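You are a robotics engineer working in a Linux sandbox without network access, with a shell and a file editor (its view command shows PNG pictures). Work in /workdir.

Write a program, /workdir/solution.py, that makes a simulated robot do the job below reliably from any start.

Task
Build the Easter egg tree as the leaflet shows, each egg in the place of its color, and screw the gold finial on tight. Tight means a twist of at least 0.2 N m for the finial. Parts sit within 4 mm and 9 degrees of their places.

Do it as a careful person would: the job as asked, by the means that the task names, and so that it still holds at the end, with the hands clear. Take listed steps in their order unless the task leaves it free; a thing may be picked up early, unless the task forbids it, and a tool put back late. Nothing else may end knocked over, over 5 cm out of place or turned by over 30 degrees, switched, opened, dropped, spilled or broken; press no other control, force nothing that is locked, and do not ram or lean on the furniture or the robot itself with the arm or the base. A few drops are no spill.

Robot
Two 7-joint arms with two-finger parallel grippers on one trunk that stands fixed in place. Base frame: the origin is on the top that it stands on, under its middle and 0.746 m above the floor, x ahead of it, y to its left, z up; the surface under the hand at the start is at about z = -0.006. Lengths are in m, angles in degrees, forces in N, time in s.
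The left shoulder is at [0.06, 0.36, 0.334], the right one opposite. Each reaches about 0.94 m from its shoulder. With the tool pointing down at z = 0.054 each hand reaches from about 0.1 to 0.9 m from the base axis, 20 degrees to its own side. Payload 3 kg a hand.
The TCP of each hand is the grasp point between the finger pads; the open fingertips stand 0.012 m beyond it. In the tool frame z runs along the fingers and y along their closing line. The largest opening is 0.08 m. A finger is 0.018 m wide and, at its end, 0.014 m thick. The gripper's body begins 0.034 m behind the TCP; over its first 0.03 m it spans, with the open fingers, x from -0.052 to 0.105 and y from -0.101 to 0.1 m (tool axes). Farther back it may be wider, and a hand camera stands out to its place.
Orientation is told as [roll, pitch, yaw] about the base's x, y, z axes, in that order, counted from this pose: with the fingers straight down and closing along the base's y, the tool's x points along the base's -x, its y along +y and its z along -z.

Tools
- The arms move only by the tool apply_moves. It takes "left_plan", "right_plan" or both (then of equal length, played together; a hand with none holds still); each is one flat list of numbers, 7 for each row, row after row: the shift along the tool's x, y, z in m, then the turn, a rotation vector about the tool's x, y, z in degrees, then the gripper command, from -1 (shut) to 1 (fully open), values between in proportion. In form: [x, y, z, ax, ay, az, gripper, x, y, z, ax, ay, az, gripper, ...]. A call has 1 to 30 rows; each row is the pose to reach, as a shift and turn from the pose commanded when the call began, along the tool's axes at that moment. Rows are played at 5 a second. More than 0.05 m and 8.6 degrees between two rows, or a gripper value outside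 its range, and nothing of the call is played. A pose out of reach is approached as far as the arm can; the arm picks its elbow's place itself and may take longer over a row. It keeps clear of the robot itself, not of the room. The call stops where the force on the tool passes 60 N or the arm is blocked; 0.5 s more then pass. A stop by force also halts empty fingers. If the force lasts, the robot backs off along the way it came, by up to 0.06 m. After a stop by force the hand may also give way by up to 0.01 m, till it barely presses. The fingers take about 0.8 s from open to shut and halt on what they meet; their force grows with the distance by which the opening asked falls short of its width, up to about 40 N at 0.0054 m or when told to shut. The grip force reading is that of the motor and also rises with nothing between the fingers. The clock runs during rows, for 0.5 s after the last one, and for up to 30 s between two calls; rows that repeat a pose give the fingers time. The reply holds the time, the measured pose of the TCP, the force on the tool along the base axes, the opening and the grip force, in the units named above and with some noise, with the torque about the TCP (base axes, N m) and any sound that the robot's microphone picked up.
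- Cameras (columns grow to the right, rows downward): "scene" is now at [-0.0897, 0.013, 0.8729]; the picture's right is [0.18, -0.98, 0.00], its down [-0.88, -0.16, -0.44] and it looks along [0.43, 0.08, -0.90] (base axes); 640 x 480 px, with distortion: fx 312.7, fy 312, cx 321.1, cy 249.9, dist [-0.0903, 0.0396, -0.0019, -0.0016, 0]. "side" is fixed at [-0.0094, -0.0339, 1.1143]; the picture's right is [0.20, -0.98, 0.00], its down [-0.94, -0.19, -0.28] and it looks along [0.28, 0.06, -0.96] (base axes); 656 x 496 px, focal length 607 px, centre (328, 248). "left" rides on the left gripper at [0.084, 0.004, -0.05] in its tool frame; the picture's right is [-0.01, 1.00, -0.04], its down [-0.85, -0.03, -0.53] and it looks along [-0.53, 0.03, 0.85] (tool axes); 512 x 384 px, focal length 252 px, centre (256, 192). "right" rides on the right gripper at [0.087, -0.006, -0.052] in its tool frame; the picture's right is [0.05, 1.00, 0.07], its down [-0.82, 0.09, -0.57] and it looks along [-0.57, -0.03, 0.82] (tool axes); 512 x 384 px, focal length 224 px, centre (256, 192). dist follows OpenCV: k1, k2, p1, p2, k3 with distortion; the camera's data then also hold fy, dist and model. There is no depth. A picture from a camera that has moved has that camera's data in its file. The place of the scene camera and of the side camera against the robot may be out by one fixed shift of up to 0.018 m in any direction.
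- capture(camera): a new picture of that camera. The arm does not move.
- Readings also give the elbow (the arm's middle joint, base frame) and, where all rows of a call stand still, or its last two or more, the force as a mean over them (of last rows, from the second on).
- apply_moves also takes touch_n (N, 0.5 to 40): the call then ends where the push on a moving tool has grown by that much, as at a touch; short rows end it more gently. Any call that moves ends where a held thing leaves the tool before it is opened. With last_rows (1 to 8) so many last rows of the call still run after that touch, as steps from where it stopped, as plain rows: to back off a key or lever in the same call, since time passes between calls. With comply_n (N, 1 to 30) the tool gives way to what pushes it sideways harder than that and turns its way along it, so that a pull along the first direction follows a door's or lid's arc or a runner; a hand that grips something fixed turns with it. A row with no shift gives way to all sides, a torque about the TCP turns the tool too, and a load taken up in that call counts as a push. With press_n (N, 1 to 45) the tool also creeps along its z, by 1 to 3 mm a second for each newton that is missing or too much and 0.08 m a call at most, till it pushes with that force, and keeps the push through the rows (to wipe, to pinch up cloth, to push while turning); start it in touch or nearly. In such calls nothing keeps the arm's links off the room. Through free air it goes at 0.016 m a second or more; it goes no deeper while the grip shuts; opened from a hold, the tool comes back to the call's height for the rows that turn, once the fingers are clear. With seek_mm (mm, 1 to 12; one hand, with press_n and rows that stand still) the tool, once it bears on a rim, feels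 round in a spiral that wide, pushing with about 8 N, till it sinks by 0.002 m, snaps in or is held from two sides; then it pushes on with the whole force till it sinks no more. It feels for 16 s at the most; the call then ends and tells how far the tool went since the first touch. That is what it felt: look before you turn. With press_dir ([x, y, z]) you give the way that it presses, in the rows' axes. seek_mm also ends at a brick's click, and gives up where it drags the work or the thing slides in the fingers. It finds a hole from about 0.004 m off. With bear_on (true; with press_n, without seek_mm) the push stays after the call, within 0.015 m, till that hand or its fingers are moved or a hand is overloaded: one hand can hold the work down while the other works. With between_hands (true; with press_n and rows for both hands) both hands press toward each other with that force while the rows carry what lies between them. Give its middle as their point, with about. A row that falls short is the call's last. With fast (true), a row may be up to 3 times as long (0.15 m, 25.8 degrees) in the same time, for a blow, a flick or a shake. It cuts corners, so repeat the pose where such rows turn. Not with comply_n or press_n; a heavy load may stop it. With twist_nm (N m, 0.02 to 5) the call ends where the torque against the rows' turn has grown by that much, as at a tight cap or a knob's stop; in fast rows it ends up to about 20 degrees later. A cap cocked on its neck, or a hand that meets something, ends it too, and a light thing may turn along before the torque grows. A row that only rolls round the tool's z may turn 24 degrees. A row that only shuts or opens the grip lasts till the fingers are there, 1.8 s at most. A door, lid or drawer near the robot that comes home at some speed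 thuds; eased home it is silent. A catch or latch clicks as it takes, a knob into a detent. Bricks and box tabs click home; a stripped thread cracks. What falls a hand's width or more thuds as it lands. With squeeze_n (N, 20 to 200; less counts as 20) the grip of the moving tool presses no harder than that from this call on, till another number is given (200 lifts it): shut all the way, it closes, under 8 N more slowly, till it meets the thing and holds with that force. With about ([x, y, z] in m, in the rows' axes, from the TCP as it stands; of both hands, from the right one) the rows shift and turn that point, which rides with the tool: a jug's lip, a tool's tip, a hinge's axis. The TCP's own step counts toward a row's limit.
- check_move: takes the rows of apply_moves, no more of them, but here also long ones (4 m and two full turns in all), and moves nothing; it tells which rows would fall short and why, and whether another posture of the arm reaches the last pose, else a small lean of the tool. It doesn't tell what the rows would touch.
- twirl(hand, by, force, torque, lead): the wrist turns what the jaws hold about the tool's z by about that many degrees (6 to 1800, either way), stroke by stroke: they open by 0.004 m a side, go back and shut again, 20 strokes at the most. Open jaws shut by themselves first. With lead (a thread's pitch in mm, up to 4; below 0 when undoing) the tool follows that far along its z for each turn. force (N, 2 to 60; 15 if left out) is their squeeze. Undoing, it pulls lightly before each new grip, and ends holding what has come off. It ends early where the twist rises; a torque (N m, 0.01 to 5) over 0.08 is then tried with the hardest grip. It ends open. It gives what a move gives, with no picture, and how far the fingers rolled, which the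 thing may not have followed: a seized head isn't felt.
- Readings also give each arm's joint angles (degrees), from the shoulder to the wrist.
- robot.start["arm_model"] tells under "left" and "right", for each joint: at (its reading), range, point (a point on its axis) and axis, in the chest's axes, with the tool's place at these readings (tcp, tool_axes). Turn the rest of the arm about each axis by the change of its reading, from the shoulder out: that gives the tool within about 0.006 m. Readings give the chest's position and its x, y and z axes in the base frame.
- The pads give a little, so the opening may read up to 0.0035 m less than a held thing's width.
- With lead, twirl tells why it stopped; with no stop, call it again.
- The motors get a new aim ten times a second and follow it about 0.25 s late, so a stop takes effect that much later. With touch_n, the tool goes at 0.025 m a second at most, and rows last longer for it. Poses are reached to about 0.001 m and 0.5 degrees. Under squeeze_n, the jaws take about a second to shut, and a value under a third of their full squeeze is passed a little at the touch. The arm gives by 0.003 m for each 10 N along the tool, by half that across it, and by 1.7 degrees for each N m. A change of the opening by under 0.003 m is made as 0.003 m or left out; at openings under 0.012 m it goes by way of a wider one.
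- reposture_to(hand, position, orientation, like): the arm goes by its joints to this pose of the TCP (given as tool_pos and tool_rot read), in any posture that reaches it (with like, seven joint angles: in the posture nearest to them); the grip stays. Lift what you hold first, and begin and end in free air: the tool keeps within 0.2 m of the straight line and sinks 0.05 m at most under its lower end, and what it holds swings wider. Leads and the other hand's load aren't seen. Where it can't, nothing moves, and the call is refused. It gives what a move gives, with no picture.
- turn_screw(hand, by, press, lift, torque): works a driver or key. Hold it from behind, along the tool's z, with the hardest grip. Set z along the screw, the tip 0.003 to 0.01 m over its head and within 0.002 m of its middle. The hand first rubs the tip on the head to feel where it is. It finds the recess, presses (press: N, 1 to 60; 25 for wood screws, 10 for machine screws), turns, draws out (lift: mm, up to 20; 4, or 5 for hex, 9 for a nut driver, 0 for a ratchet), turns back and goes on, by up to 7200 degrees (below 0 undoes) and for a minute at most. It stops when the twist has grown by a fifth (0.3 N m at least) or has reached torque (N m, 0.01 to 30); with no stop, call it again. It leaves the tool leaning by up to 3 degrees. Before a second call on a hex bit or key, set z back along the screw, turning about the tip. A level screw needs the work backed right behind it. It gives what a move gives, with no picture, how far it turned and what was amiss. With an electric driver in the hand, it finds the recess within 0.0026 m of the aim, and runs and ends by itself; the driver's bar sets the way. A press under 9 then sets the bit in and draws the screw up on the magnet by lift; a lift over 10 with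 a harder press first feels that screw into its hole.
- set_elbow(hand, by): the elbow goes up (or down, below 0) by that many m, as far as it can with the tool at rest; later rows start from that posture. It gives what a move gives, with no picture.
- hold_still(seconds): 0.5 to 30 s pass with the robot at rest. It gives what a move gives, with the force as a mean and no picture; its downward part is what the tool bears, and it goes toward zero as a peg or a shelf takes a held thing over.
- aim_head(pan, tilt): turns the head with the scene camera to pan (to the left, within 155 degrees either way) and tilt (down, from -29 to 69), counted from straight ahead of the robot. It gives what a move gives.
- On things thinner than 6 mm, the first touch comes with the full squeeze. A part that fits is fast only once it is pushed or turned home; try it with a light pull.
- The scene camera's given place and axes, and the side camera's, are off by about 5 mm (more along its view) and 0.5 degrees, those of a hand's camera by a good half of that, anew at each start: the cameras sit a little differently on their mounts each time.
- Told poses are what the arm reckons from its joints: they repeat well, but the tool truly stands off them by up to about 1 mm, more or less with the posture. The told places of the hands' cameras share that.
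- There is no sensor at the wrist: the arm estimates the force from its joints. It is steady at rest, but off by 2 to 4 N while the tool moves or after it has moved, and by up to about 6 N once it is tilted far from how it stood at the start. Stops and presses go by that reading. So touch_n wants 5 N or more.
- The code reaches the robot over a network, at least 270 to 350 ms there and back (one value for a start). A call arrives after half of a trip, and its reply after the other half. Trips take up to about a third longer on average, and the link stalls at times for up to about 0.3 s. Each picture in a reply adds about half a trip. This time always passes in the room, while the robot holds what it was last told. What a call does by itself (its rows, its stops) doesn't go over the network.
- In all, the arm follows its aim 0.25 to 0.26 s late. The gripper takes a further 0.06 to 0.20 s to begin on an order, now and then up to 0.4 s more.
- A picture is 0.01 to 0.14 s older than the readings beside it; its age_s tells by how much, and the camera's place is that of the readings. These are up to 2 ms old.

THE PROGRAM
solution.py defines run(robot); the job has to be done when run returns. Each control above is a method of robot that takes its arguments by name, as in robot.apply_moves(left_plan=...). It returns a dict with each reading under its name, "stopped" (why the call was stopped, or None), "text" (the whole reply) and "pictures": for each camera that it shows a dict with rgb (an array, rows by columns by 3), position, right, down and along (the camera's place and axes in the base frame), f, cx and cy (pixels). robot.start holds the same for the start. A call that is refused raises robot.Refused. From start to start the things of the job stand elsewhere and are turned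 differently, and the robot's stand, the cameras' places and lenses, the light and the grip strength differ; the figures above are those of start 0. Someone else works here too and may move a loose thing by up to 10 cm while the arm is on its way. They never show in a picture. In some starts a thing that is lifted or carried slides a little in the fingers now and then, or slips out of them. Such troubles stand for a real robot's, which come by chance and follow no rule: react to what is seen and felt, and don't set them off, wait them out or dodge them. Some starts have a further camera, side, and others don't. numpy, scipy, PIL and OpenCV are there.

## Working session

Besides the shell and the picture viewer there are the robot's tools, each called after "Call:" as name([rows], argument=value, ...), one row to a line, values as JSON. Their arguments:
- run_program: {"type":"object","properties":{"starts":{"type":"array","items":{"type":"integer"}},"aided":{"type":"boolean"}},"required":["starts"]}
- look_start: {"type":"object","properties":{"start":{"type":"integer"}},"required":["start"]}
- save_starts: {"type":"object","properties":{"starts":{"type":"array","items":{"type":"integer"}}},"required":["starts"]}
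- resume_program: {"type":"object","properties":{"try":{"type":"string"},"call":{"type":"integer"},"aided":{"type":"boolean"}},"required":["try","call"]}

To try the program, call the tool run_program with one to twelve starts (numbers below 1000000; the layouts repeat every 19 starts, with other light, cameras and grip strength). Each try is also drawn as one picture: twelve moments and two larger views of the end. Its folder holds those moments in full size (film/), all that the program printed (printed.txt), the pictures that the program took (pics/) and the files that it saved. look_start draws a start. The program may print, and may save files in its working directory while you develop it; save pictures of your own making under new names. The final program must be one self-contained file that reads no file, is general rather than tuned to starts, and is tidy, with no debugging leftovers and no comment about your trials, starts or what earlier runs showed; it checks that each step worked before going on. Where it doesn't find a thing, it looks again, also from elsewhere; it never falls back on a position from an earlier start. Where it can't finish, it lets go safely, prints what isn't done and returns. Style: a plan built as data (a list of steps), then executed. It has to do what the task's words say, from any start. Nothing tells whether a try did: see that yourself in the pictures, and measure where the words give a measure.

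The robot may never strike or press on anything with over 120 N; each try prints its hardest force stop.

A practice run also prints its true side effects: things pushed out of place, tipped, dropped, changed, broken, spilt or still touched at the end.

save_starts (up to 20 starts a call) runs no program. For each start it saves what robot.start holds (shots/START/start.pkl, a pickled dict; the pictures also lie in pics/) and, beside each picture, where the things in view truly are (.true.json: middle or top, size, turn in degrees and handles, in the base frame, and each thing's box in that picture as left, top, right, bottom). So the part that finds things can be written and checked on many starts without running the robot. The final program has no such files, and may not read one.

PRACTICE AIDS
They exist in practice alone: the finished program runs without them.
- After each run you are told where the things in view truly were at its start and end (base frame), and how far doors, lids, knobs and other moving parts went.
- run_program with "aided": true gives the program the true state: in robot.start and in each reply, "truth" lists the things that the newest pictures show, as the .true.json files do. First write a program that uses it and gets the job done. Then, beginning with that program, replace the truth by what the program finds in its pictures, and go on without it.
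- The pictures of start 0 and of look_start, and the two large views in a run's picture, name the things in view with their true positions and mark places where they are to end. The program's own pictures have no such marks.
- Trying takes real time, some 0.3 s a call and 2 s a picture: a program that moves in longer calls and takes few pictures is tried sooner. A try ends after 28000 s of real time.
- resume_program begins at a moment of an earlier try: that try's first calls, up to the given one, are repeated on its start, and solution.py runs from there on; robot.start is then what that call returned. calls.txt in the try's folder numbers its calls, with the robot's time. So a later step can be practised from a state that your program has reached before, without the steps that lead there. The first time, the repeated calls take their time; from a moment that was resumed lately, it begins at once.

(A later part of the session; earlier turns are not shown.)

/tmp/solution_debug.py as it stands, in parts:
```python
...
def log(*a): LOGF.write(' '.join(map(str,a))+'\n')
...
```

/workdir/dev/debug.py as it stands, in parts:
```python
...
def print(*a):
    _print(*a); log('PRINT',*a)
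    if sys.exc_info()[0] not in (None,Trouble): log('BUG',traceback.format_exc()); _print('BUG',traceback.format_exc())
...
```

```bash
cd /workdir && awk '/PRINT To start/{f=1} f' runs/082_start222/log.txt | awk '/seat/{n++} n>=2' | grep -v "fit [bsl]" | cut -c1-140 | sed 's/apply//' | head -78
```

```text
  seat [387.1, 48.1, 224.5] goal [387.8, 47.4, 221.0]
490 834.3  l [0.3874, 0.0483, 0.2318] [0.0, 0.2, -149.9] F [-0.5, 0.0, -0.6] 0.17 w 0.0288  
491 835.4  l [0.3874, 0.0484, 0.2316] [0.0, 0.2, -149.9] F [-0.5, 0.0, -0.6] 0.18 w 0.0288  
492 836.4  l [0.3866, 0.0471, 0.2311] [-0.2, 0.8, -150.4] F [-1.0, 0.2, -0.9] 0.02 w 0.0288  
493 838.2  l [0.3875, 0.0475, 0.2251] [-0.2, 0.5, -150.2] F [-0.3, 0.9, -0.2] 0.06 w 0.0288  ['touch']
494 839.8  l [0.3872, 0.0471, 0.2252] [-0.2, 0.6, -150.3] F [0.7, 0.5, -0.4] -0.02 w 0.0288  ['touch']
495 capture left #19
    in hand True sup 0.66/0.66 d [0.1, 0.0, 0.0] [-0.0, 0.0, -0.0]  0.2s
496 842.0  l [0.3874, 0.0473, 0.2252] [-0.2, 0.6, -150.2] F [0.1, 1.0, -0.5] 0.01 w 0.0286  
497 843.5  l [0.3882, 0.0471, 0.2254] [-0.1, 0.5, -150.2] F [-3.8, 8.6, 24.4] 0.1 w 0.0286  
498 844.7  l [0.3882, 0.0471, 0.2252] [0.0, 0.5, 169.8] F [-2.4, 8.6, 25.0] 0.12 w 0.0286  
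499 847.0  l [0.388, 0.048, 0.2251] [0.0, 0.5, 169.8] F [-0.1, -0.3, -0.1] -0.02 w 0.0407  
500 848.5  l [0.3873, 0.0471, 0.2251] [0.2, 0.1, 169.8] F [-1.8, 1.0, 0.5] -0.25 w 0.0407  
501 851.7  l [0.3869, 0.0469, 0.2254] [0.1, -0.2, 41.2] F [-0.1, 1.9, 0.1] -0.06 w 0.0407  
502 852.9  l [0.3868, 0.0469, 0.2251] [0.0, -0.2, 41.0] F [-1.1, 2.6, 0.0] -0.06 w 0.0284  
503 854.4  l [0.3878, 0.0461, 0.2254] [0.1, -0.3, 41.0] F [-6.3, 5.7, 24.9] -0.11 w 0.0284  
504 855.6  l [0.3882, 0.0464, 0.2254] [0.1, -0.1, 1.2] F [-7.0, 5.6, 25.9] 0.03 w 0.0284  
505 856.9  l [0.3889, 0.0468, 0.2254] [-0.3, -0.1, -38.6] F [-5.1, 7.3, 25.0] -0.11 w 0.0284  
506 858.1  l [0.3885, 0.0471, 0.2252] [-0.1, -0.4, -78.9] F [-3.2, 8.8, 25.0] -0.12 w 0.0284  
507 859.5  l [0.3893, 0.0469, 0.2251] [0.0, -0.2, -118.8] F [-1.0, 8.3, 24.4] 0.03 w 0.0284  
508 860.7  l [0.3907, 0.0468, 0.2247] [0.0, -0.1, -159.0] F [1.5, 6.9, 25.8] -0.16 w 0.0284  
509 861.9  l [0.3912, 0.0458, 0.2245] [0.2, 0.2, 161.0] F [5.2, 2.8, 21.6] -0.19 w 0.0284  
510 863.8  l [0.3917, 0.0462, 0.2243] [0.2, 0.1, 161.0] F [-1.3, 0.9, -1.9] -0.33 w 0.0403  
511 865.2  l [0.3876, 0.047, 0.2247] [0.2, 0.1, 161.0] F [-1.4, 0.0, -1.1] -0.15 w 0.0403  
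512 868.7  l [0.3871, 0.0467, 0.2247] [-0.1, -0.3, 42.1] F [-0.8, 0.6, 0.7] -0.04 w 0.0403  
513 870.1  l [0.3874, 0.0466, 0.2248] [-0.2, -0.2, 41.8] F [0.7, -0.9, 1.0] -0.04 w 0.0286  
514 871.6  l [0.3884, 0.0456, 0.2244] [0.0, -0.3, 41.8] F [-3.7, 2.5, 25.7] -0.01 w 0.0286  
515 872.9  l [0.3883, 0.0468, 0.2245] [0.2, -0.3, 1.8] F [-4.8, 6.5, 26.8] 0.07 w 0.0286  
516 874.2  l [0.3891, 0.0478, 0.2245] [0.2, -0.3, -38.0] F [-2.7, 9.5, 28.0] -0.16 w 0.0286  
517 875.4  l [0.3894, 0.0477, 0.2246] [0.4, -0.3, -77.9] F [-1.5, 9.1, 26.0] -0.12 w 0.0286  
518 876.8  l [0.3897, 0.0466, 0.2246] [0.3, 0.0, -118.1] F [1.4, 7.5, 26.5] -0.01 w 0.0286  
519 878.0  l [0.3917, 0.0462, 0.2243] [0.1, -0.3, -158.0] F [5.5, 2.1, 21.7] -0.06 w 0.0286  
520 879.2  l [0.3911, 0.0455, 0.2242] [0.2, 0.2, 161.8] F [6.1, 1.9, 21.4] -0.06 w 0.0286  
521 881.5  l [0.3915, 0.0457, 0.2241] [0.2, 0.0, 161.7] F [-0.5, 1.1, -0.5] -0.04 w 0.0407  
522 883.0  l [0.3873, 0.0467, 0.2243] [0.2, 0.0, 161.7] F [-1.6, 0.7, -1.9] -0.23 w 0.0407  
523 886.4  l [0.3875, 0.0471, 0.2241] [-0.2, -0.3, 42.6] F [-1.4, 0.6, -0.8] -0.09 w 0.0407  
524 887.6  l [0.3877, 0.0468, 0.2241] [-0.3, -0.2, 42.2] F [0.3, -0.7, -0.4] -0.14 w 0.0286  
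525 889.1  l [0.3894, 0.0451, 0.2234] [0.1, -0.3, 42.2] F [2.6, -0.9, 22.1] 0.02 w 0.0286  
526 890.3  l [0.3892, 0.046, 0.2233] [0.1, -0.4, 2.0] F [0.1, 3.9, 25.0] -0.01 w 0.0286  
527 891.6  l [0.3899, 0.0468, 0.223] [0.1, -0.4, -37.8] F [-1.3, 6.3, 22.6] 0.07 w 0.0286  
528 892.8  l [0.3903, 0.0468, 0.223] [0.3, -0.4, -77.8] F [1.6, 5.6, 23.6] 0.0 w 0.0286  
529 894.3  l [0.3905, 0.0461, 0.2232] [0.3, -0.1, -117.9] F [3.8, 3.5, 22.5] 0.16 w 0.0286  
530 895.5  l [0.3906, 0.0464, 0.2232] [0.5, 0.0, -157.9] F [5.2, 1.8, 21.9] -0.08 w 0.0286  
531 896.8  l [0.3911, 0.0452, 0.223] [0.3, 0.3, 162.3] F [5.9, 2.3, 20.6] -0.02 w 0.0286  
532 898.8  l [0.3915, 0.0455, 0.2228] [0.3, 0.2, 162.3] F [-0.7, 2.0, -0.8] 0.1 w 0.0407  
533 900.3  l [0.387, 0.0468, 0.2239] [-0.1, 0.2, 162.0] F [-1.0, 1.1, -1.8] -0.13 w 0.0407  
534 901.3  l [0.3877, 0.0467, 0.2222] [-0.1, 0.2, 162.0] F [-0.4, 2.0, 0.2] 0.05 w 0.0407  
535 904.6  l [0.3882, 0.0472, 0.2222] [0.2, 0.0, 42.2] F [-1.1, 1.6, 0.0] -0.14 w 0.0407  
536 906.0  l [0.3882, 0.047, 0.2226] [0.1, 0.0, 41.8] F [0.5, 0.6, 0.4] -0.18 w 0.0283  
537 907.5  l [0.3901, 0.0449, 0.2217] [0.4, -0.1, 41.9] F [0.1, 3.3, 23.1] -0.04 w 0.0283  
538 908.7  l [0.3899, 0.0454, 0.2215] [0.1, -0.2, 2.1] F [0.4, 2.5, 24.8] -0.02 w 0.0283  
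539 909.9  l [0.3902, 0.0459, 0.2216] [0.0, -0.3, -38.0] F [-2.6, 4.8, 24.8] 0.22 w 0.0283  
540 911.6  l [0.3899, 0.0462, 0.2215] [0.0, -0.3, -37.9] F [-0.6, 1.5, -0.2] 0.14 w 0.0412  
541 913.0  l [0.3882, 0.0468, 0.2215] [-0.3, 0.0, -37.9] F [-0.3, 1.2, -0.1] -0.14 w 0.0412  
542 914.3  l [0.3885, 0.0469, 0.2214] [-0.3, 0.0, -37.9] F [0.8, 2.2, -0.1] -0.14 w 0.0283  
543 915.7  l [0.389, 0.0467, 0.2216] [-0.3, 0.0, -37.9] F [-4.0, 7.7, 25.7] -0.16 w 0.0283  
544 917.0  l [0.39, 0.047, 0.2214] [-0.2, -0.1, -78.0] F [-1.6, 10.3, 26.3] -0.15 w 0.0283  
545 918.2  l [0.3907, 0.0465, 0.2215] [-0.1, -0.1, -117.9] F [2.1, 6.6, 24.2] -0.09 w 0.0283  
546 919.5  l [0.3914, 0.0451, 0.2212] [-0.1, 0.0, -157.9] F [4.6, 1.9, 21.1] -0.03 w 0.0283  
547 920.7  l [0.3915, 0.0443, 0.2211] [0.1, 0.2, 161.7] F [4.5, 1.0, 22.7] 0.14 w 0.0283  
548 922.6  l [0.3918, 0.0441, 0.221] [0.1, 0.1, 161.7] F [0.6, 1.3, 1.1] 0.18 w 0.0412  
549 924.1  l [0.388, 0.0466, 0.2213] [0.1, 0.1, 161.7] F [-0.2, 1.0, -1.1] -0.12 w 0.0412  
550 927.5  l [0.3879, 0.0466, 0.2212] [0.1, -0.2, 42.7] F [-0.4, 0.0, 0.7] -0.06 w 0.0412  
551 929.0  l [0.388, 0.0462, 0.2213] [0.0, -0.1, 42.4] F [0.8, -1.4, 1.6] -0.1 w 0.0286  
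552 930.4  l [0.3897, 0.0445, 0.2206] [0.3, -0.1, 42.3] F [-0.3, -3.2, 23.3] 0.11 w 0.0286  
553 931.6  l [0.3896, 0.0448, 0.2205] [0.1, -0.2, 2.6] F [-0.3, -3.0, 20.9] 0.03 w 0.0286  
554 932.9  l [0.3895, 0.0453, 0.2202] [0.1, -0.2, -37.5] F [-1.6, 2.8, 23.4] -0.04 w 0.0286  
555 934.1  l [0.3898, 0.0454, 0.2201] [0.1, -0.4, -77.4] F [-0.4, 3.4, 21.9] -0.02 w 0.0286  
556 935.4  l [0.3903, 0.0451, 0.2201] [0.1, -0.4, -117.6] F [-0.6, 4.0, 21.4] 0.06 w 0.0286  
557 937.1  l [0.3903, 0.0453, 0.22] [0.1, -0.3, -117.6] F [-0.6, 2.3, -0.3] 0.0 w 0.0407  
558 938.6  l [0.3875, 0.0466, 0.2208] [0.1, -0.3, -117.6] F [-0.4, 0.6, -0.8] -0.06 w 0.0407  
559 capture left #20
    in hand False sup 0.14/0.30 d [0.0, 0.0, 0.0] [0.0, 0.0, 0.0]  0.2s
PRINT The finial is hard to make out in the hand.
560 940.9  l [0.3877, 0.0466, 0.2208] [0.1, -0.3, -117.6] F [-0.4, 0.6, -0.8] -0.06 w 0.0437  
561 942.7  l [0.3878, 0.0466, 0.2814] [0.1, -0.3, -117.6] F [-0.2, 1.3, -0.7] -0.02 w 0.0437  
562 capture left #21
    fit finial sup 0.64 n 77 d [2.5, -3.2, -1.4] 0.2
```

```bash
cd /workdir && cat > dev/push.py <<'E'
import re,sys,numpy as np,glob
for f in sorted(glob.glob('runs/06[59]*/log.txt')+glob.glob('runs/08*/log.txt')):
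    rows=[]
    for l in open(f):
        m=re.match(r'(\d+) [\d.]+ apply ([lr]) (\[.*?\]) (\[.*?\]) F (\[.*?\])',l)
        if m: rows.append((m[2],*[np.array(eval(m[k])) for k in(3,4,5)]))
    for side in 'lr':
        out=[]
        for a,b in zip(rows,rows[1:]):
            if a[0]==b[0]==side and abs(a[3][2])<4 and b[3][2]>13 and 0.19<b[1][2]<0.25 and abs(a[2][2]-b[2][2])<2:
                o=b[1][:2]-(0.06,0.36 if side=='l' else -0.36); r=np.linalg.norm(o); o/=r
                d=(b[1]-a[1])[:2]*1000-0.12*(b[3]-a[3])[:2]; out.append((d@o/b[3][2],np.cross(np.r_[o,0],np.r_[d,0])[2]/b[3][2],b[3][2],r))
        if len(out)>3: print(f[5:-8],side,len(out),np.round(np.mean(out,0),3),np.round(np.std(out,0)[:2],3))
E
python dev/push.py; grep -n "column\|shoulder" src/p1_arm.py | head
```

```text
065_start10 r 19 [ 6.8000e-02 -8.0000e-03  1.7521e+01  5.1500e-01] [0.03  0.019]
065_start16 r 17 [7.3000e-02 7.0000e-03 1.7176e+01 4.6900e-01] [0.023 0.018]
065_start18 l 15 [ 1.0600e-01 -2.0000e-03  1.7693e+01  4.2300e-01] [0.029 0.016]
065_start36 l 14 [ 8.2000e-02 -5.0000e-03  1.4679e+01  5.1200e-01] [0.02  0.021]
069_start14 l 20 [6.9000e-02 2.0000e-03 1.6855e+01 5.0300e-01] [0.027 0.028]
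069_start28 l 20 [6.7000e-02 7.0000e-03 1.9445e+01 4.5500e-01] [0.013 0.013]
081_start215 l 20 [7.1000e-02 3.0000e-03 2.3245e+01 4.3000e-01] [0.011 0.012]
081_start222 l 20 [5.700e-02 6.000e-03 2.171e+01 4.510e-01] [0.011 0.015]
082_start222 l 17 [7.2000e-02 3.0000e-03 2.3335e+01 4.5500e-01] [0.026 0.011]
082_start222 r 10 [6.300e-02 8.000e-03 1.913e+01 5.240e-01] [0.016 0.008]
25:        self.slabs = np.column_stack([pose.R.T, pose.p @ pose.R, half])
96:        self.shoulder = points[0] + start["chest position"]
106:        foot = self.shoulder * [1, 1, 0]
107:        self.column = np.vstack([chain(foot, self.shoulder, 0.062, 0.03), chain(foot, foot + 0.06 * EZ, 0.076, 0.03),
111:        """Axes and origins of the links and the tool, for the right arm and from its shoulder."""
126:        return self.mirror @ R @ self.mirror, p @ self.mirror + self.shoulder
135:        return np.concatenate(found, 1) @ self.mirror + self.shoulder
138:        """Room between the shoulder and the forearm."""
139:        shoulder, forearm = self.owners == 0, self.owners >= 3
140:        apart = length(centres[:, shoulder, None] - centres[:, None, forearm])
```

```bash
cd /workdir && ls && ls src dev && wc -l src/* solution.py && cat dev/build.sh
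```

```text
dev
log.txt
pics
runs
shots
solution.py
src
start0
view
dev:
a4.py
a6.py
a7.py
a8.py
a9.py
b1.py
b2.py
b3.py
b4.py
b5.py
base0.py
build.sh
cal0.pkl
cal0.py
chk.py
collect.py
debug.py
dims.py
dur.py
e_tmp.py
ed.py
exp1.py
exp10.py
exp11.py
exp12.py
exp2.py
exp3.py
exp4.py
exp5.py
exp6.py
exp7.py
exp8.py
exp9.py
explib.py
f2.py
fake.py
g2.py
g3.py
g4.py
g5.py
grain.py
ih.py
k1.py
k2.py
k3.py
k4.py
lg.sh
mc.py
mc2.py
meas.py
mont.py
mv.py
o.py
o2.py
o3.py
o4.py
o5.py
o6.py
o7.py
off.py
pr.py
pr2.py
push.py
q1.py
q2.py
reach.py
solution_v052.py
solution_v072.py
spy.py
src_v052
src_v072
st.py
sum.sh
t1.py
t2.py
t3.py
t4.py
t5.py
t6.py
t7.py
tw.sh
util.py
v.py
x.sh
y.sh

src:
p0_head.py
p1_arm.py
p2_picture.py
p3_shapes.py
p4_fit.py
p5_bench.py
p6_eyes.py
p7_hands.py
p8_job.py
   135 src/p0_head.py
   578 src/p1_arm.py
   169 src/p2_picture.py
   160 src/p3_shapes.py
   132 src/p4_fit.py
   289 src/p5_bench.py
   180 src/p6_eyes.py
   527 src/p7_hands.py
   352 src/p8_job.py
  2668 solution.py
  5190 total
#!/bin/sh
cd /workdir
join() { for f in "$@"; do cat $f; done; }
python - "$@" <<'P'
import glob,sys,re
text='\n\n\n'.join(open(f).read().strip('\n') for f in sorted(glob.glob('src/p*.py')))+'\n'
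if len(sys.argv)>1:
    text+=open('dev/spy.py').read()+open('dev/debug.py').read()
    if len(sys.argv)>2: text=text.replace('RESUME=None','RESUME=%r'%('/workdir/'+sys.argv[2]))
open('solution.py','w').write(text); compile(text,'solution.py','exec'); print(len(text.split('\n')),'lines')
P
```

```bash
cd /workdir && cat src/p0_head.py src/p7_hands.py
```

```text
"""Builds the Easter egg tree that the leaflet shows."""
import functools
import heapq
import itertools
from contextlib import contextmanager
from dataclasses import dataclass, field

import cv2
import numpy as np
from scipy.interpolate import CubicSpline
from scipy.optimize import least_squares, linear_sum_assignment
from scipy.sparse.csgraph import dijkstra
from scipy.spatial.distance import cdist
from scipy.spatial.transform import Rotation

MM = 0.001
EX, EY, EZ = np.eye(3)
SIDES = ("left", "right")


class Trouble(Exception):
    """A step did not work as it was meant to."""


# ---------------------------------------------------------------- geometry

def unit(v):
    return np.asarray(v, float) / (length(v)[..., None] + 1e-12)


def length(v):
    return np.sqrt(np.einsum("...i,...i->...", v, v))


def turn(axis, degrees):
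    return Rotation.from_rotvec(unit(axis) * np.radians(degrees)).as_matrix()


def rotvec(matrix):
    return Rotation.from_matrix(matrix).as_rotvec()


def angle_between(a, b):
    return float(np.degrees(np.arccos(np.clip(unit(a) @ unit(b), -1, 1))))


def swing(a, b):
    """The smallest rotation that takes direction a to direction b."""
    axis = np.cross(a, b)
    if length(axis) < 1e-9:
        axis = np.cross(a, EX if abs(unit(a)[0]) < 0.9 else EY)
    return turn(axis, angle_between(a, b))


def heading(v):
    return float(np.degrees(np.arctan2(v[1], v[0])))


def level(degrees):
    """The horizontal direction with this heading."""
    return turn(EZ, degrees)[:, 0]


def wrap(degrees, period=360.0):
    return (degrees + period / 2) % period - period / 2


class Pose:
    """A rigid placement: the axes as the columns of R, and the origin p."""

    def __init__(self, R=None, p=(0, 0, 0)):
        self.R = np.eye(3) if R is None else np.asarray(R, float)
        self.p = np.array(p, float)

    def __matmul__(self, other):
        return Pose(self.R @ other.R, self.R @ other.p + self.p)

    def __call__(self, points):
        return np.asarray(points, float) @ self.R.T + self.p

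    def local(self, points):
        return (np.asarray(points, float) - self.p) @ self.R

    def shifted(self, by):
        return Pose(self.R, self.p + by)

    def nudged(self, six):
        """Shifted and turned along its own axes (m, then radians)."""
        return self @ Pose(Rotation.from_rotvec(six[3:6]).as_matrix(), six[:3])

    def turned_about(self, point, rotation):
        return Pose(rotation @ self.R, point + rotation @ (self.p - point))

    def angle_to(self, other):
        return float(np.degrees(length(rotvec(self.R.T @ other.R))))

    def toward(self, other, share):
        step = self.inv @ other
        return self.nudged(np.r_[step.p, rotvec(step.R)] * share)

    @property
    def inv(self):
        return Pose(self.R.T, -self.R.T @ self.p)

    @property
    def x(self):
        return self.R[:, 0]

    @property
    def y(self):
        return self.R[:, 1]

    @property
    def z(self):
        return self.R[:, 2]


DOWN = np.diag([-1.0, 1.0, -1.0])


def tool_axes(yaw, tilt=0.0):
    """Fingers down, the camera looking along yaw; a positive tilt raises the camera."""
    return turn(EZ, yaw) @ turn(EY, tilt) @ DOWN


def told_tool(reply, side):
    angles = reply[side + "_tool_rot"]
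    return Pose(Rotation.from_euler("xyz", angles, degrees=True).as_matrix() @ DOWN, reply[side + "_tool_pos"])


def told_camera(data):
    axes = np.stack([data["right"], data["down"], data["along"]], 1)
    return Pose(Rotation.from_matrix(axes).as_matrix(), data["position"])



# ---------------------------------------------------------------- choosing how to take and to put

@dataclass(eq=False)
class Goal:
    """Where a thing is to be let go, and from how far above it comes down."""
    pose: Pose
    rise: float
    on_tree: bool = False
    rigid: bool = False  # whether a round thing has to keep its turn about its own axis
    costs: dict = field(default_factory=dict)

    def seats(self, shape, hold):
        """The tool's poses that bring a held shape here."""
        if shape.kind == "branch":
            return [self.pose @ Pose(turn(EZ, yaw)) @ hold.inv for yaw in (0, 180)]
        if self.rigid:
            return [self.pose @ hold.inv]
        yaws = range(0, 360, 15) if self.pose.z[2] > 0.9 else heading(self.pose.z) + np.array([0, 180])
        leans = (0,) if self.on_tree or angle_between(hold.z, -EZ) < 25 else (0, 8, 16)
        return [self.tool(shape, hold, tool_axes(yaw), lean) for yaw in yaws for lean in leans]

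    def tool(self, shape, hold, near, lean=20):
        """The tool's pose, turned least from the axes near, that brings a held shape here. On the ground it may lean."""
        if shape.kind == "branch" or self.rigid:
            return min(self.seats(shape, hold), key=Pose(near).angle_to)
        R = swing(near @ hold.z, self.pose.z) @ near
        if self.on_tree:
            return Pose(R, self.pose.p - R @ hold.p)
        R = Pose(R).toward(Pose(near), lean / max(Pose(R).angle_to(Pose(near)), lean, 1)).R
        return Pose(R, self.pose.p + (shape.depth_below(R @ hold.R) - shape.depth_below(self.pose.R)) * EZ - R @ hold.p)


@dataclass
class Way:
    """Poses for the tool to go through, the last being where the fingers shut or open."""
    arm: Arm
    path: list
    opening: float
    width: float
    onward: list = field(default_factory=list)
    posture: np.ndarray = None


def grips(shape, pose, anyhow):
    """(cost, tool pose, width between the fingers) for each way of gripping a shape; anyhow adds those unfit for mounting it."""
    if shape.kind == "branch":
        return branch_grips(shape, pose, anyhow)
    width, waist = 2 * shape.radius, pose(shape.waist * EZ)
    if pose.z[2] > 0.95:
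        found = [(lift / 6, Pose(tool_axes(yaw, tilt), waist + lift * MM * EZ), width)
                 for yaw in range(0, 360, 15) for tilt in range(-30, 61, 10) for lift in (2, 5.5)]
    else:
        found = [((lift + along) / 8, Pose(tool_axes(yaw, tilt), waist + (lift * EZ + along * pose.z) * MM), width)
                 for yaw in (heading(pose.z), heading(-pose.z)) for tilt in range(-35, 61, 5)
                 for lift in (1.5, 3.5, 5.5) for along in (0, 5)]
    return found + (skew_grips(shape, pose) if anyhow else [])


def branch_grips(shape, pose, anyhow):
    """Grips across a branch's bar or a round end, or from any side on a peg."""
    (radius, _, top), (bar, end, peg) = shape.peg, shape.radius * np.array([1.13, 1.75, 0.37])
    spots = [(out / 0.08, out, bar) for out in np.arange(0.026, radius - 0.02, 0.007)] + [(3 if anyhow else 9, radius, end)]
    leans = [(cost, tool_axes(180, tilt)) for cost, tilt in ((0.4, 0), (0.1, -10), (0.1, -20), (1.2, -30), (1, -40))]
    leans += [(0.5, tool_axes(0, tilt)) for tilt in (40, 50, 60) if anyhow]
    found = [(cost + more + lift / 8, Pose(axes, (out, 0, lift * MM)), width)
             for cost, out, width in spots for more, axes in leans for lift in (2, 5, 8, 10)]
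    if anyhow and pose.z[2] > 0:
        found += [(8, Pose(tool_axes(yaw), (radius, 0, top + 13.5 * MM)), peg) for yaw in range(0, 360, 30)]
    up = turn(EX, 0 if pose.z[2] > 0 else 180)
    return [(cost, pose @ Pose(up @ turn(EZ, side)) @ grip, width) for cost, grip, width in found for side in (0, 180)]


def skew_grips(shape, pose):
    """Grips of a round shape from any side, for where there is little room."""
    skin, found = pose(shape.skin), []
    for skew, roll in itertools.product(range(0, 180, 15), (0, -12, 12)):
        frame = turn(EZ, heading(pose.z) + skew) @ turn(EX, roll)
        across = skin @ frame[:, 1]
        middle = np.mean([skin[np.abs(across - end) < 1.5 * MM].mean(0) for end in (across.min(), across.max())], axis=0)
        askew = min(1, 2 * abs(frame[:, 1] @ pose.z))
        for flip, tilt in itertools.product((0, 180), range(-30, 71, 10)):
            R = frame @ tool_axes(flip, tilt)
            for lift, back in (0.5, 0), (3, 0), (5.5, 0), (2, 6.5):
                cost = abs(roll) / 6 + (1 + 2 * askew) * (1 + lift / 8 + back / 4)
                found.append((cost, Pose(R, middle + (lift * EZ - back * R[:, 2]) * MM), round(np.ptp(across), 3)))
    return found


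def crowding(gaps, least, ample):
    """The cost of clearances: none where they are ample, endless below the least."""
    return np.where(gaps < least, np.inf, 2.5 * np.maximum(0, 1 - gaps / ample) ** 2).sum(-1)


class Planner:
    LEAST, AMPLE = np.array([3, 0]) * MM, np.array([22, 8]) * MM  # round the hand's body and round the fingers
    HARD = 8  # the cost from which a way counts as cramped

    def __init__(self, bench, arms, reserved=NO_BALLS):
        self.bench, self.arms, self.reserved = bench, arms, reserved

    def best_way(self, thing, options, paths, sequel=None):
        """The cheapest Way among (cost, arm, last pose, width) options.

        paths gives the (cost, path, onward poses, load) that lead to a last pose, and sequel the cost of what comes after.
        """
        around = self.bench.obstacles([thing], ground=False) + Obstacles(balls=[self.reserved])
        ground, sifted = self.bench.ground(), []
        spare = 0 if thing.state == "held" else 0.8 * MM
        least = self.LEAST + spare
        for arm, width in {(option[1], option[3]): None for option in options}:
            costs, poses = zip(*[(cost, pose) for cost, whose, pose, wide in options if whose is arm and wide == width])
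            R, p = stacked(poses)
            costs = costs + arm.misgivings(R, p)
            under_body = arm.hand.body_gap(R, p, ground) - MM
            for extra, opening in (0, width + 14 * MM), (0.7, width + 6.5 * MM):
                high = np.nonzero(np.minimum(under_body, arm.hand.finger_gap(R, p, ground, opening)) > 0.5 * MM + spare)[0]
                if len(high):
                    tight = crowding(arm.hand_gaps(R[high], p[high], around, opening)[:, :2], least, self.AMPLE)
                    sifted += [(costs[k] + extra + more, arm, poses[k], opening, width) for k, more in zip(high, tight)]

        def look_ahead(arm, last, _, width):
            return sequel(arm, last, width) if sequel else 0, None

        def judge(arm, last, opening, width):
            for cost, path, onward, load in paths(arm, last):
                gaps = arm.hand_gaps(*stacked(densify(path + onward, 0.012)), around, opening, load)
                if (gaps[:, :2] >= least).all() and gaps[:, 2].min() >= min(gaps[-1, 2], 0) - MM:
                    found = arm.posture_for(path + onward, around + ground)
                    there = arm.hand_gaps(*stacked([last]), around, opening)[0]
                    cost += np.subtract(*crowding(np.array([gaps.min(0), there])[:, :2], least, self.AMPLE))
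                    return found and (cost + found[0], Way(arm, path, opening, width, onward, found[1]))
            return None

        return cheapest(sifted, look_ahead, judge)

    def to_take(self, thing, goal=None, pose=None, arms=None, yaw=0.0):
        """(cost, Way) for taking a thing so that it can be put at the goal, or be turned by yaw where it is; or None."""
        pose = pose or thing.pose

        def paths(arm, grip):
            load = placed(grip.inv @ pose, thing.shape.balls) if thing.state != "built" else NO_BALLS
            for cost, lift, away in (0, 14, -grip.z), (0.2, 14, EZ), (1, 2, unit(-grip.z * (1, 1, 0.02))):
                path = [grip.shifted(lift * MM * EZ + 0.055 * away), grip.shifted(lift * MM * EZ), grip]
                yield cost, path, [tool.turned_about(pose.p, turn(EZ, yaw)) for tool in path[::-1] if yaw], load

        def cost_to_put(arm, grip, width, exact=False):
            hold = grip.inv @ pose
            along = hold.inv.p[0 if thing.kind == "branch" else 2]
            key = arm.side, round(abs(along) / 0.004), *np.round(20 * (hold.R.ravel() if goal.rigid else hold.z))
            if exact or key not in goal.costs:
                goal.costs[key] = (self.to_put(arm, thing, hold, width, goal) or (np.inf,))[0]
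            return goal.costs[key]

        ways = grips(thing.shape, pose, anyhow=not (goal and goal.on_tree))
        if goal and not goal.rigid:
            ways = [way for way in ways if abs(way[1].y @ pose.z) < 0.24]
        if not ways:
            return None
        tools, itself = stacked([way[1] for way in ways]), Obstacles(balls=[placed(pose, thing.shape.balls)])
        options = [(cost + 0.3 * arm.parked, arm, grip, width) for arm in arms or self.arms
                   for (cost, grip, width), gap in zip(ways, arm.hand.body_gap(*tools, itself)) if gap > 3 * MM]
        while True:
            found = self.best_way(thing, options, paths, goal and cost_to_put)
            if not (found and goal) or np.isfinite(cost_to_put(found[1].arm, found[1].path[-1], found[1].width, exact=True)):
                return found

    def to_put(self, arm, thing, hold, width, goal):
        """(cost, Way) for putting a held thing at the goal, or None."""
        def paths(arm, seat):
            above = seat.shifted(goal.rise * EZ)
            for cost, away in (0, -seat.z), (0.5, EZ):
                looks = [above.shifted(0.05 * away + aside * seat.y) for aside in ((0.022, -0.018) if goal.on_tree else (0,))]
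                yield cost, [*looks, above, seat], [seat.shifted(0.06 * away)], NO_BALLS

        options = []
        for seat in goal.seats(thing.shape, hold):
            tilt = np.degrees(np.arctan2(seat.x[2], -seat.z[2]))
            liked, allowed = {"egg": (30, 75), "bead": (0, 36), "finial": (0, 3), "branch": (-15, 40)}[thing.kind]
            if not goal.on_tree or abs(tilt - liked) < allowed:
                lean = angle_between(seat.R @ hold.z, goal.pose.z)
                options.append((abs(tilt - liked) / 25 if goal.on_tree else abs(tilt) / 60 + lean / 10, arm, seat, width))
        return self.best_way(thing, options, paths)

    def free_spots(self, thing, count=8, shunned=NO_BALLS):
        """Places on the mat or the table with room round them, the best first."""
        bench = self.bench
        points = lattice(bench.mat, (-0.28, -0.44), (0.15, 0.44), 0.015).reshape(-1, 3)
        points[:, 2] = bench.floor(points)
        around = bench.obstacles([thing], ground=False) + Obstacles(balls=[swollen(fixed_parts(self.arms), 0.08), shunned])
        flat = np.ptp(bench.floor(points[:, None] + 0.03 * circle(8)), axis=1) == 0
        points = points[flat & (around.gap(points + 0.008 * EZ) > 0.022) & (length(points - bench.stand.pose.p) > 0.2)]
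        off_mat = 1.5 if thing.kind == "bead" else 0.3  # a bead hardly shows on the bare table
        cost = (length(points - thing.pose.p) + 2 * np.abs(points[:, 1]) + off_mat * (points[:, 2] < bench.mat.p[2])
                - 30 * np.minimum(around.gap(points + 0.05 * EZ), 0.08))
        points, chosen = points[np.argsort(cost)], []
        while len(points) and len(chosen) < count:
            chosen.append(points[0])
            points = points[length(points - points[0]) > 0.07]
< truncated lines 335-357 >
...] + 2, found[1], lying

        spots = self.free_spots(thing, shunned=shunned)
        choices = list(itertools.islice(standing_up(), 1))
        if not thing.upright and not (choices and choices[0][0] < self.HARD):
            choices += itertools.islice(as_it_lies(), 1)
        return min(choices, key=lambda choice: choice[0])[1:] if choices else None


def resting(shape, spot, R, rigid=False):
    return Goal(Pose(R, spot + shape.depth_below(R) * EZ), 14 * MM, rigid=rigid)


# ---------------------------------------------------------------- taking and putting

class Handler:
    """Moves one thing at a time, and knows how to get the hand clear at any moment."""

    SQUEEZE = {"branch": 40, "bead": 30, "egg": 30, "finial": 30}
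    NUDGES = np.vstack([np.zeros((2, 3)), 1.3 * MM * circle(5), 2.4 * MM * circle(7)])

    def __init__(self, eyes, planner):
        self.eyes, self.finder, self.planner = eyes, eyes.finder, planner
        self.arm = self.way = self.thing = self.hold = self.width = self.lay = None
        self.way_out = []

    def follow(self, arm, thing, path):
        """Looks at the thing that is to be taken, and carries the path over to where it is seen."""
        before, picture = thing.pose, self.eyes.capture(arm)
        self.finder.check_neighbours(thing, picture)
        if not self.finder.look_again(thing, picture) or length(thing.pose.p - before.p) > 7 * MM:
            raise Trouble(f"the {thing.name} is not where it was")
        if self.eyes.bench.having("lost"):
            raise Trouble("something nearby is not where it was")
        axis = 0 if thing.kind == "branch" else 2
        yaw = heading(thing.pose.R[:, axis]) - heading(before.R[:, axis]) if abs(before.R[2, axis]) < 0.9 else 0
        return [pose.turned_about(before.p, turn(EZ, yaw)).shifted(thing.pose.p - before.p) for pose in path]

    def take(self, thing, way):
        self.arm = arm = way.arm
        self.way = way
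        arm.open_to(way.opening)
        arm.travel(way.posture)
        path = self.follow(arm, thing, way.path)
        for k in 1, 2:
            self.way_out = path[:k][::-1]
            if arm.feel(path[k], touch=8) and length(arm.tool.p - path[2].p) > 2 * MM:
                thing.state = "lost"
                raise Trouble(f"the hand met something on its way to the {thing.name}")
        path = self.follow(arm, thing, path)
        arm.trim(path[2])
        arm.shut(self.SQUEEZE[thing.kind])
        if not -5 * MM < arm.width - way.width < 2.5 * MM:
            thing.state = "lost"
            arm.open_to(way.opening)
            raise Trouble(f"the fingers did not close on the {thing.name}")
        hold = arm.tool.inv @ thing.pose
        if hold.angle_to(squared(thing.shape, hold)) < 11:
            hold = squared(thing.shape, hold)
        self.thing, self.width, self.lay, thing.state = thing, way.width, thing.pose, "held"
        self.set_hold(hold)
        self.withdraw()

    def set_hold(self, hold):
        self.hold, self.arm.load = hold, placed(hold, self.thing.shape.balls)

    def withdraw(self):
        poses, self.way_out = self.way_out, []
        if poses:
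            self.arm.move(*poses, step=0.014)

    def look_past_load(self):
        """A picture, after measuring in it how the held thing sits now."""
        arm, thing = self.arm, self.thing
        picture = self.eyes.capture(arm)
        thing.pose = arm.tool @ self.hold
        if not self.finder.in_hand(thing, picture, arm.tool):
            print(f"The {thing.name} is hard to make out in the hand.")
        self.set_hold(arm.tool.inv @ thing.pose)
        return picture

    def approach(self, goal, sight):
        """Brings the held thing near the goal, which sight corrects from the pictures. Gives the Way and the true seat."""
        arm, thing = self.arm, self.thing
        for _ in range(4):
            found = self.planner.to_put(arm, thing, self.hold, self.width, goal)
            if not found:
                break
            self.way = way = found[1]
            arm.travel(way.posture)
            pictures = []
            for k, pose in enumerate(way.path[:-2]):
                if k:
                    arm.move(pose)
                pictures.append(self.look_past_load())
            if sight:
                goal.pose = sight(pictures)
            seat = goal.tool(thing.shape, self.hold, way.path[-1].R)
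            if seat.angle_to(way.path[-1]) < 4 and length(seat.p - way.path[-1].p) < 4 * MM:
                return way, seat
        raise Trouble(f"the {thing.name} cannot be put down as it sits in the hand")

    def lower(self, goal, sight=None, slack=3 * MM, tries=1):
        """Lowers the held thing till it bears, at most slack above the goal. Gives the Way."""
        arm = self.arm
        for nudge in self.NUDGES[:tries]:
            way, seat = self.approach(goal, sight)
            above = seat.shifted(nudge + goal.rise * EZ)
            self.way_out = [above, way.path[-3]]
            arm.move(above.shifted(5 * MM * EZ), above, step=0.014)
            arm.trim(above)
            heights = [goal.rise - 18 * MM, 0] if self.thing.kind == "branch" and goal.on_tree else [0]
            if all(self.sinks(goal, seat, height, slack) for height in heights):
                return way
            self.withdraw()
        raise Trouble(f"the {self.thing.name} does not go down to its place")

    def sinks(self, goal, seat, height, slack):
        """Feels down to a height over the seat; tells whether the hand got there and the thing went along."""
        arm, thing, before = self.arm, self.thing, self.hold
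        depth = arm.tool.p[2] - seat.p[2] - height + 2 * MM
        touch, step = 8 if thing.kind == "branch" else 6, 0.005 if goal.rise > 0.03 else 0.002
        arm.feel(arm.aim.shifted(-depth * EZ), touch, step)
        thing.pose = arm.tool @ before
        if arm.tool.p[2] - seat.p[2] - height > slack:
            return False
        if goal.on_tree:
            self.look_past_load()
        return (arm.tool.R @ (self.hold.p - before.p))[2] < slack + MM and angle_between(self.hold.z, before.z) < 12

    def let_go(self, way, state):
        arm, thing = self.arm, self.thing
        self.thing, self.way, thing.state, arm.load = None, None, state, NO_BALLS
        self.way_out = [arm.aim.shifted(way.onward[0].p - way.path[-1].p)]
        arm.open_to(way.opening)
        self.withdraw()

    def put_down(self, goal):
        """Sets the held thing on the ground, and sees how it has come to rest."""
        thing = self.thing
        self.let_go(self.lower(goal, slack=6 * MM), "lost")
        picture = self.eyes.capture(self.arm)
        found = self.finder.recognise(thing.shape, goal.pose(thing.shape.waist * EZ), [picture], thing.colour) \
            if thing.kind != "branch" else self.finder.fit(thing, [picture], leeway(3, 3))
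        if found.support > 0.5:
            thing.pose, thing.state = found.pose, "loose"
        self.eyes.search()

    def set_aside(self, thing, goal=None):
        """Moves a thing to where it is easier to take, or else one of the things that hem it in."""
        room = 0.12 + thing.shape.reach
        near = [other for other in self.eyes.bench.having("loose")
                if other is not thing and other.kind != "branch" and length(other.pose.p - thing.pose.p) < room]
        near.sort(key=lambda other: length(other.pose.p - thing.pose.p))
        for moved, later, shunned in [(thing, goal, NO_BALLS), *((other, None, [(*thing.pose.p, room)]) for other in near)]:
            found = self.planner.to_take(moved) and self.planner.to_set_aside(moved, later, shunned)
            if found:
                self.take(moved, found[0])
                return self.put_down(found[1])
            if thing.doubt():
                break
        raise Trouble(f"the {thing.name} cannot be taken as it seems to lie")

    def fetch(self, things, goal):
        """Takes whichever of these things is easiest to bring to the goal, moving it first if need be."""
        for _ in range(6):
            loose = [thing for thing in things if thing.state == "loose"]
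            ways = [(*found, thing) for thing in loose if (found := self.planner.to_take(thing, goal))]
            if ways:
                _, way, thing = min(ways, key=lambda entry: entry[0])
                return self.take(thing, way)
            if not loose:
                for thing in set(things) & set(self.eyes.bench.having("gone")):
                    thing.state = "lost"
                raise Trouble("the part for it is not to be found")
            self.set_aside(min(loose, key=lambda thing: (self.planner.to_take(thing) or (99,))[0] - 2 * thing.upright), goal)
        raise Trouble("the part does not come to stand so that it can be taken")

    def blame(self):
        """Notes the way on which the trouble arose, so that another one is preferred next time."""
        if self.way:
            self.way.arm.failures.append(self.way.path[-1])
        self.way = None

    def get_clear(self):
        """Backs the hand out from wherever it is, and sets down what it still holds."""
        thing = self.thing
        try:
            self.withdraw()
            if thing and len(self.arm.load):
                self.put_down(self.nearest_rest())
        finally:
            if self.thing and not len(self.arm.load):
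                self.thing, thing.state, thing.pose = None, "lost", self.arm.tool @ self.hold

    def nearest_rest(self):
        """A Goal on free ground for the held thing: standing, or else as it lay, or else as it hangs under the hand."""
        thing, spots = self.thing, self.planner.free_spots(self.thing, 14)
        options = [(rank / 3, resting(thing.shape, spot, np.eye(3))) for rank, spot in enumerate(spots)]
        options += [(cost + rank / 3, resting(thing.shape, spot, turn(EZ, yaw) @ R, rigid=True))
                    for cost, R in ((3, self.lay.R), (12, DOWN @ self.hold.R))
                    for rank, spot in enumerate(spots) for yaw in range(0, 360, 45)]

        def judge(goal):
            found = self.planner.has_room(thing, goal.pose) and self.planner.to_put(self.arm, thing, self.hold, self.width, goal)
            return found and (found[0], goal)

        best = cheapest(options, judge, near_enough=2.5)
        if not best:
            raise Trouble(f"there is no room to set the {thing.name} down")
        return best[1]

    def give_up(self):
        """Lowers what the hand still holds, just where it is, till it bears; and lets go."""
        if self.thing:
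            arm, above = self.arm, self.arm.aim
            arm.feel(above.shifted((self.eyes.bench.floor(above.p) - above.p[2]) * EZ))
            self.let_go(Way(arm, [arm.aim], self.width + 14 * MM, self.width, [above]), "lost")


class Screwing:
    """Turns a finial that the hand grips on its stud, stroke by stroke. The hand bears down, so that the mat holds the stand."""

    LEAD = 1.25 * MM / 360
    FREE, SNUG, TIGHT, HARDEST = 0.15, 0.22, 0.3, 0.75  # N m; tight is more than is asked, since the readings are rough
    FEWEST, MOST = 3.3 * 360, 8 * 360  # degrees for which a well started finial runs free
    PULL, PULLS = 16, 8  # degrees of a short pull, and how many of them draw the stack together
    LIGHT, FIRM = 8 * MM, 11 * MM  # the arm's give under pushes of about 18 and 25 N
    DRAG = 0.7  # degrees by which tightening turns each branch against the one below it

    def __init__(self, arm, centre):
        self.arm, self.centre, self.height, self.width = arm, centre, arm.tool.p[2], arm.width
        self.turned = 0.0

    def poise(self, lower=0.0):
        """Aims the hand upright at the finial, or so much lower."""
        arm = self.arm
        sunk = np.clip(self.turned * self.LEAD, 0, 7 * MM)
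        poised = Pose(swing(arm.aim.z, -EZ) @ arm.aim.R, (*self.centre[:2], self.height - sunk - lower))
        if length(poised.p - arm.aim.p) > 0.3 * MM or poised.angle_to(arm.aim) > 0.3:
            arm.play(densify([arm.aim, poised], 4 * MM)[1:])

    def take_hold(self, sense, room, push):
        """Shuts the fingers and bears down. Open fingers roll back first if the wrist has less room than that."""
        arm = self.arm
        if length(arm.tool.p - arm.aim.p) > 1.2 * MM:
            arm.aim = arm.tool
            self.poise()
        if arm.grip and arm.roll_room(sense) < room:
            arm.roll(self.centre, -sense * arm.roll_room(-sense))
        arm.shut(200)
        if abs(arm.width - self.width) > 3 * MM:
            raise Trouble("the finial has left the stud")
        self.poise(push)

    def stroke(self, degrees):
        self.turned += self.arm.roll(self.centre, degrees, degrees * self.LEAD)

    def release(self):
        """Opens the fingers and ends the push. Gives the twist that the fingers bore."""
        bearing = self.arm.twist()
        self.arm.open_to(self.width + 12 * MM)
        idle = self.arm.twist()
        self.poise()
        return bearing - idle

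    def pull(self, degrees, stroke, hardest, push):
        """Turns with one grip, by so many degrees at most, feeling the twist after each stroke. Gives the last twist."""
        self.take_hold(1, min(degrees, 120), push)
        idle = self.arm.twist()
        for _ in range(int(min(degrees, self.arm.roll_room(1)) // stroke)):
            if self.arm.twist() - idle < hardest:
                self.stroke(stroke)
        return self.release()

    def run_down(self, most, stroke):
        """Turns the finial while it runs free, up to so many degrees in all. Tells whether it has begun to bear."""
        for _ in range(40):
            if self.turned + stroke > most:
                break
            pulls = (most - self.turned, stroke), (self.PULL / 2, self.PULL / 4)
            if all(self.pull(*sizes, self.SNUG, self.FIRM) > self.FREE for sizes in pulls):
                return True
        return False

    def tighten(self):
        """Draws the stack together while the other hand holds the tree. Tells whether the finial has come tight."""
        twists = [0.0]
        while len(twists) < 40:
            twists.append(self.pull(self.PULL, self.PULL / 4, self.HARDEST, self.LIGHT))
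            twist = np.median(twists[-3:])
            drawn = np.sum(np.array(twists[-self.PULLS - 2:]) > self.FREE)
            firm = twist > self.TIGHT or min(twists[-6:]) > 0.8 * self.TIGHT
            if drawn >= self.PULLS and firm or drawn >= self.PULLS / 2 and twist > 0.9 * self.HARDEST:
                print(f"The finial takes {twist:.2f} N m.")
                return True
        return False

    def undo(self):
        """Turns the finial off its thread again. The fingers end shut on it."""
        for _ in range(10):
            if self.turned > -90:
                self.release()
                self.take_hold(-1, 120, self.LIGHT)
                self.stroke(-self.arm.roll_room(-1))
        self.poise()
```

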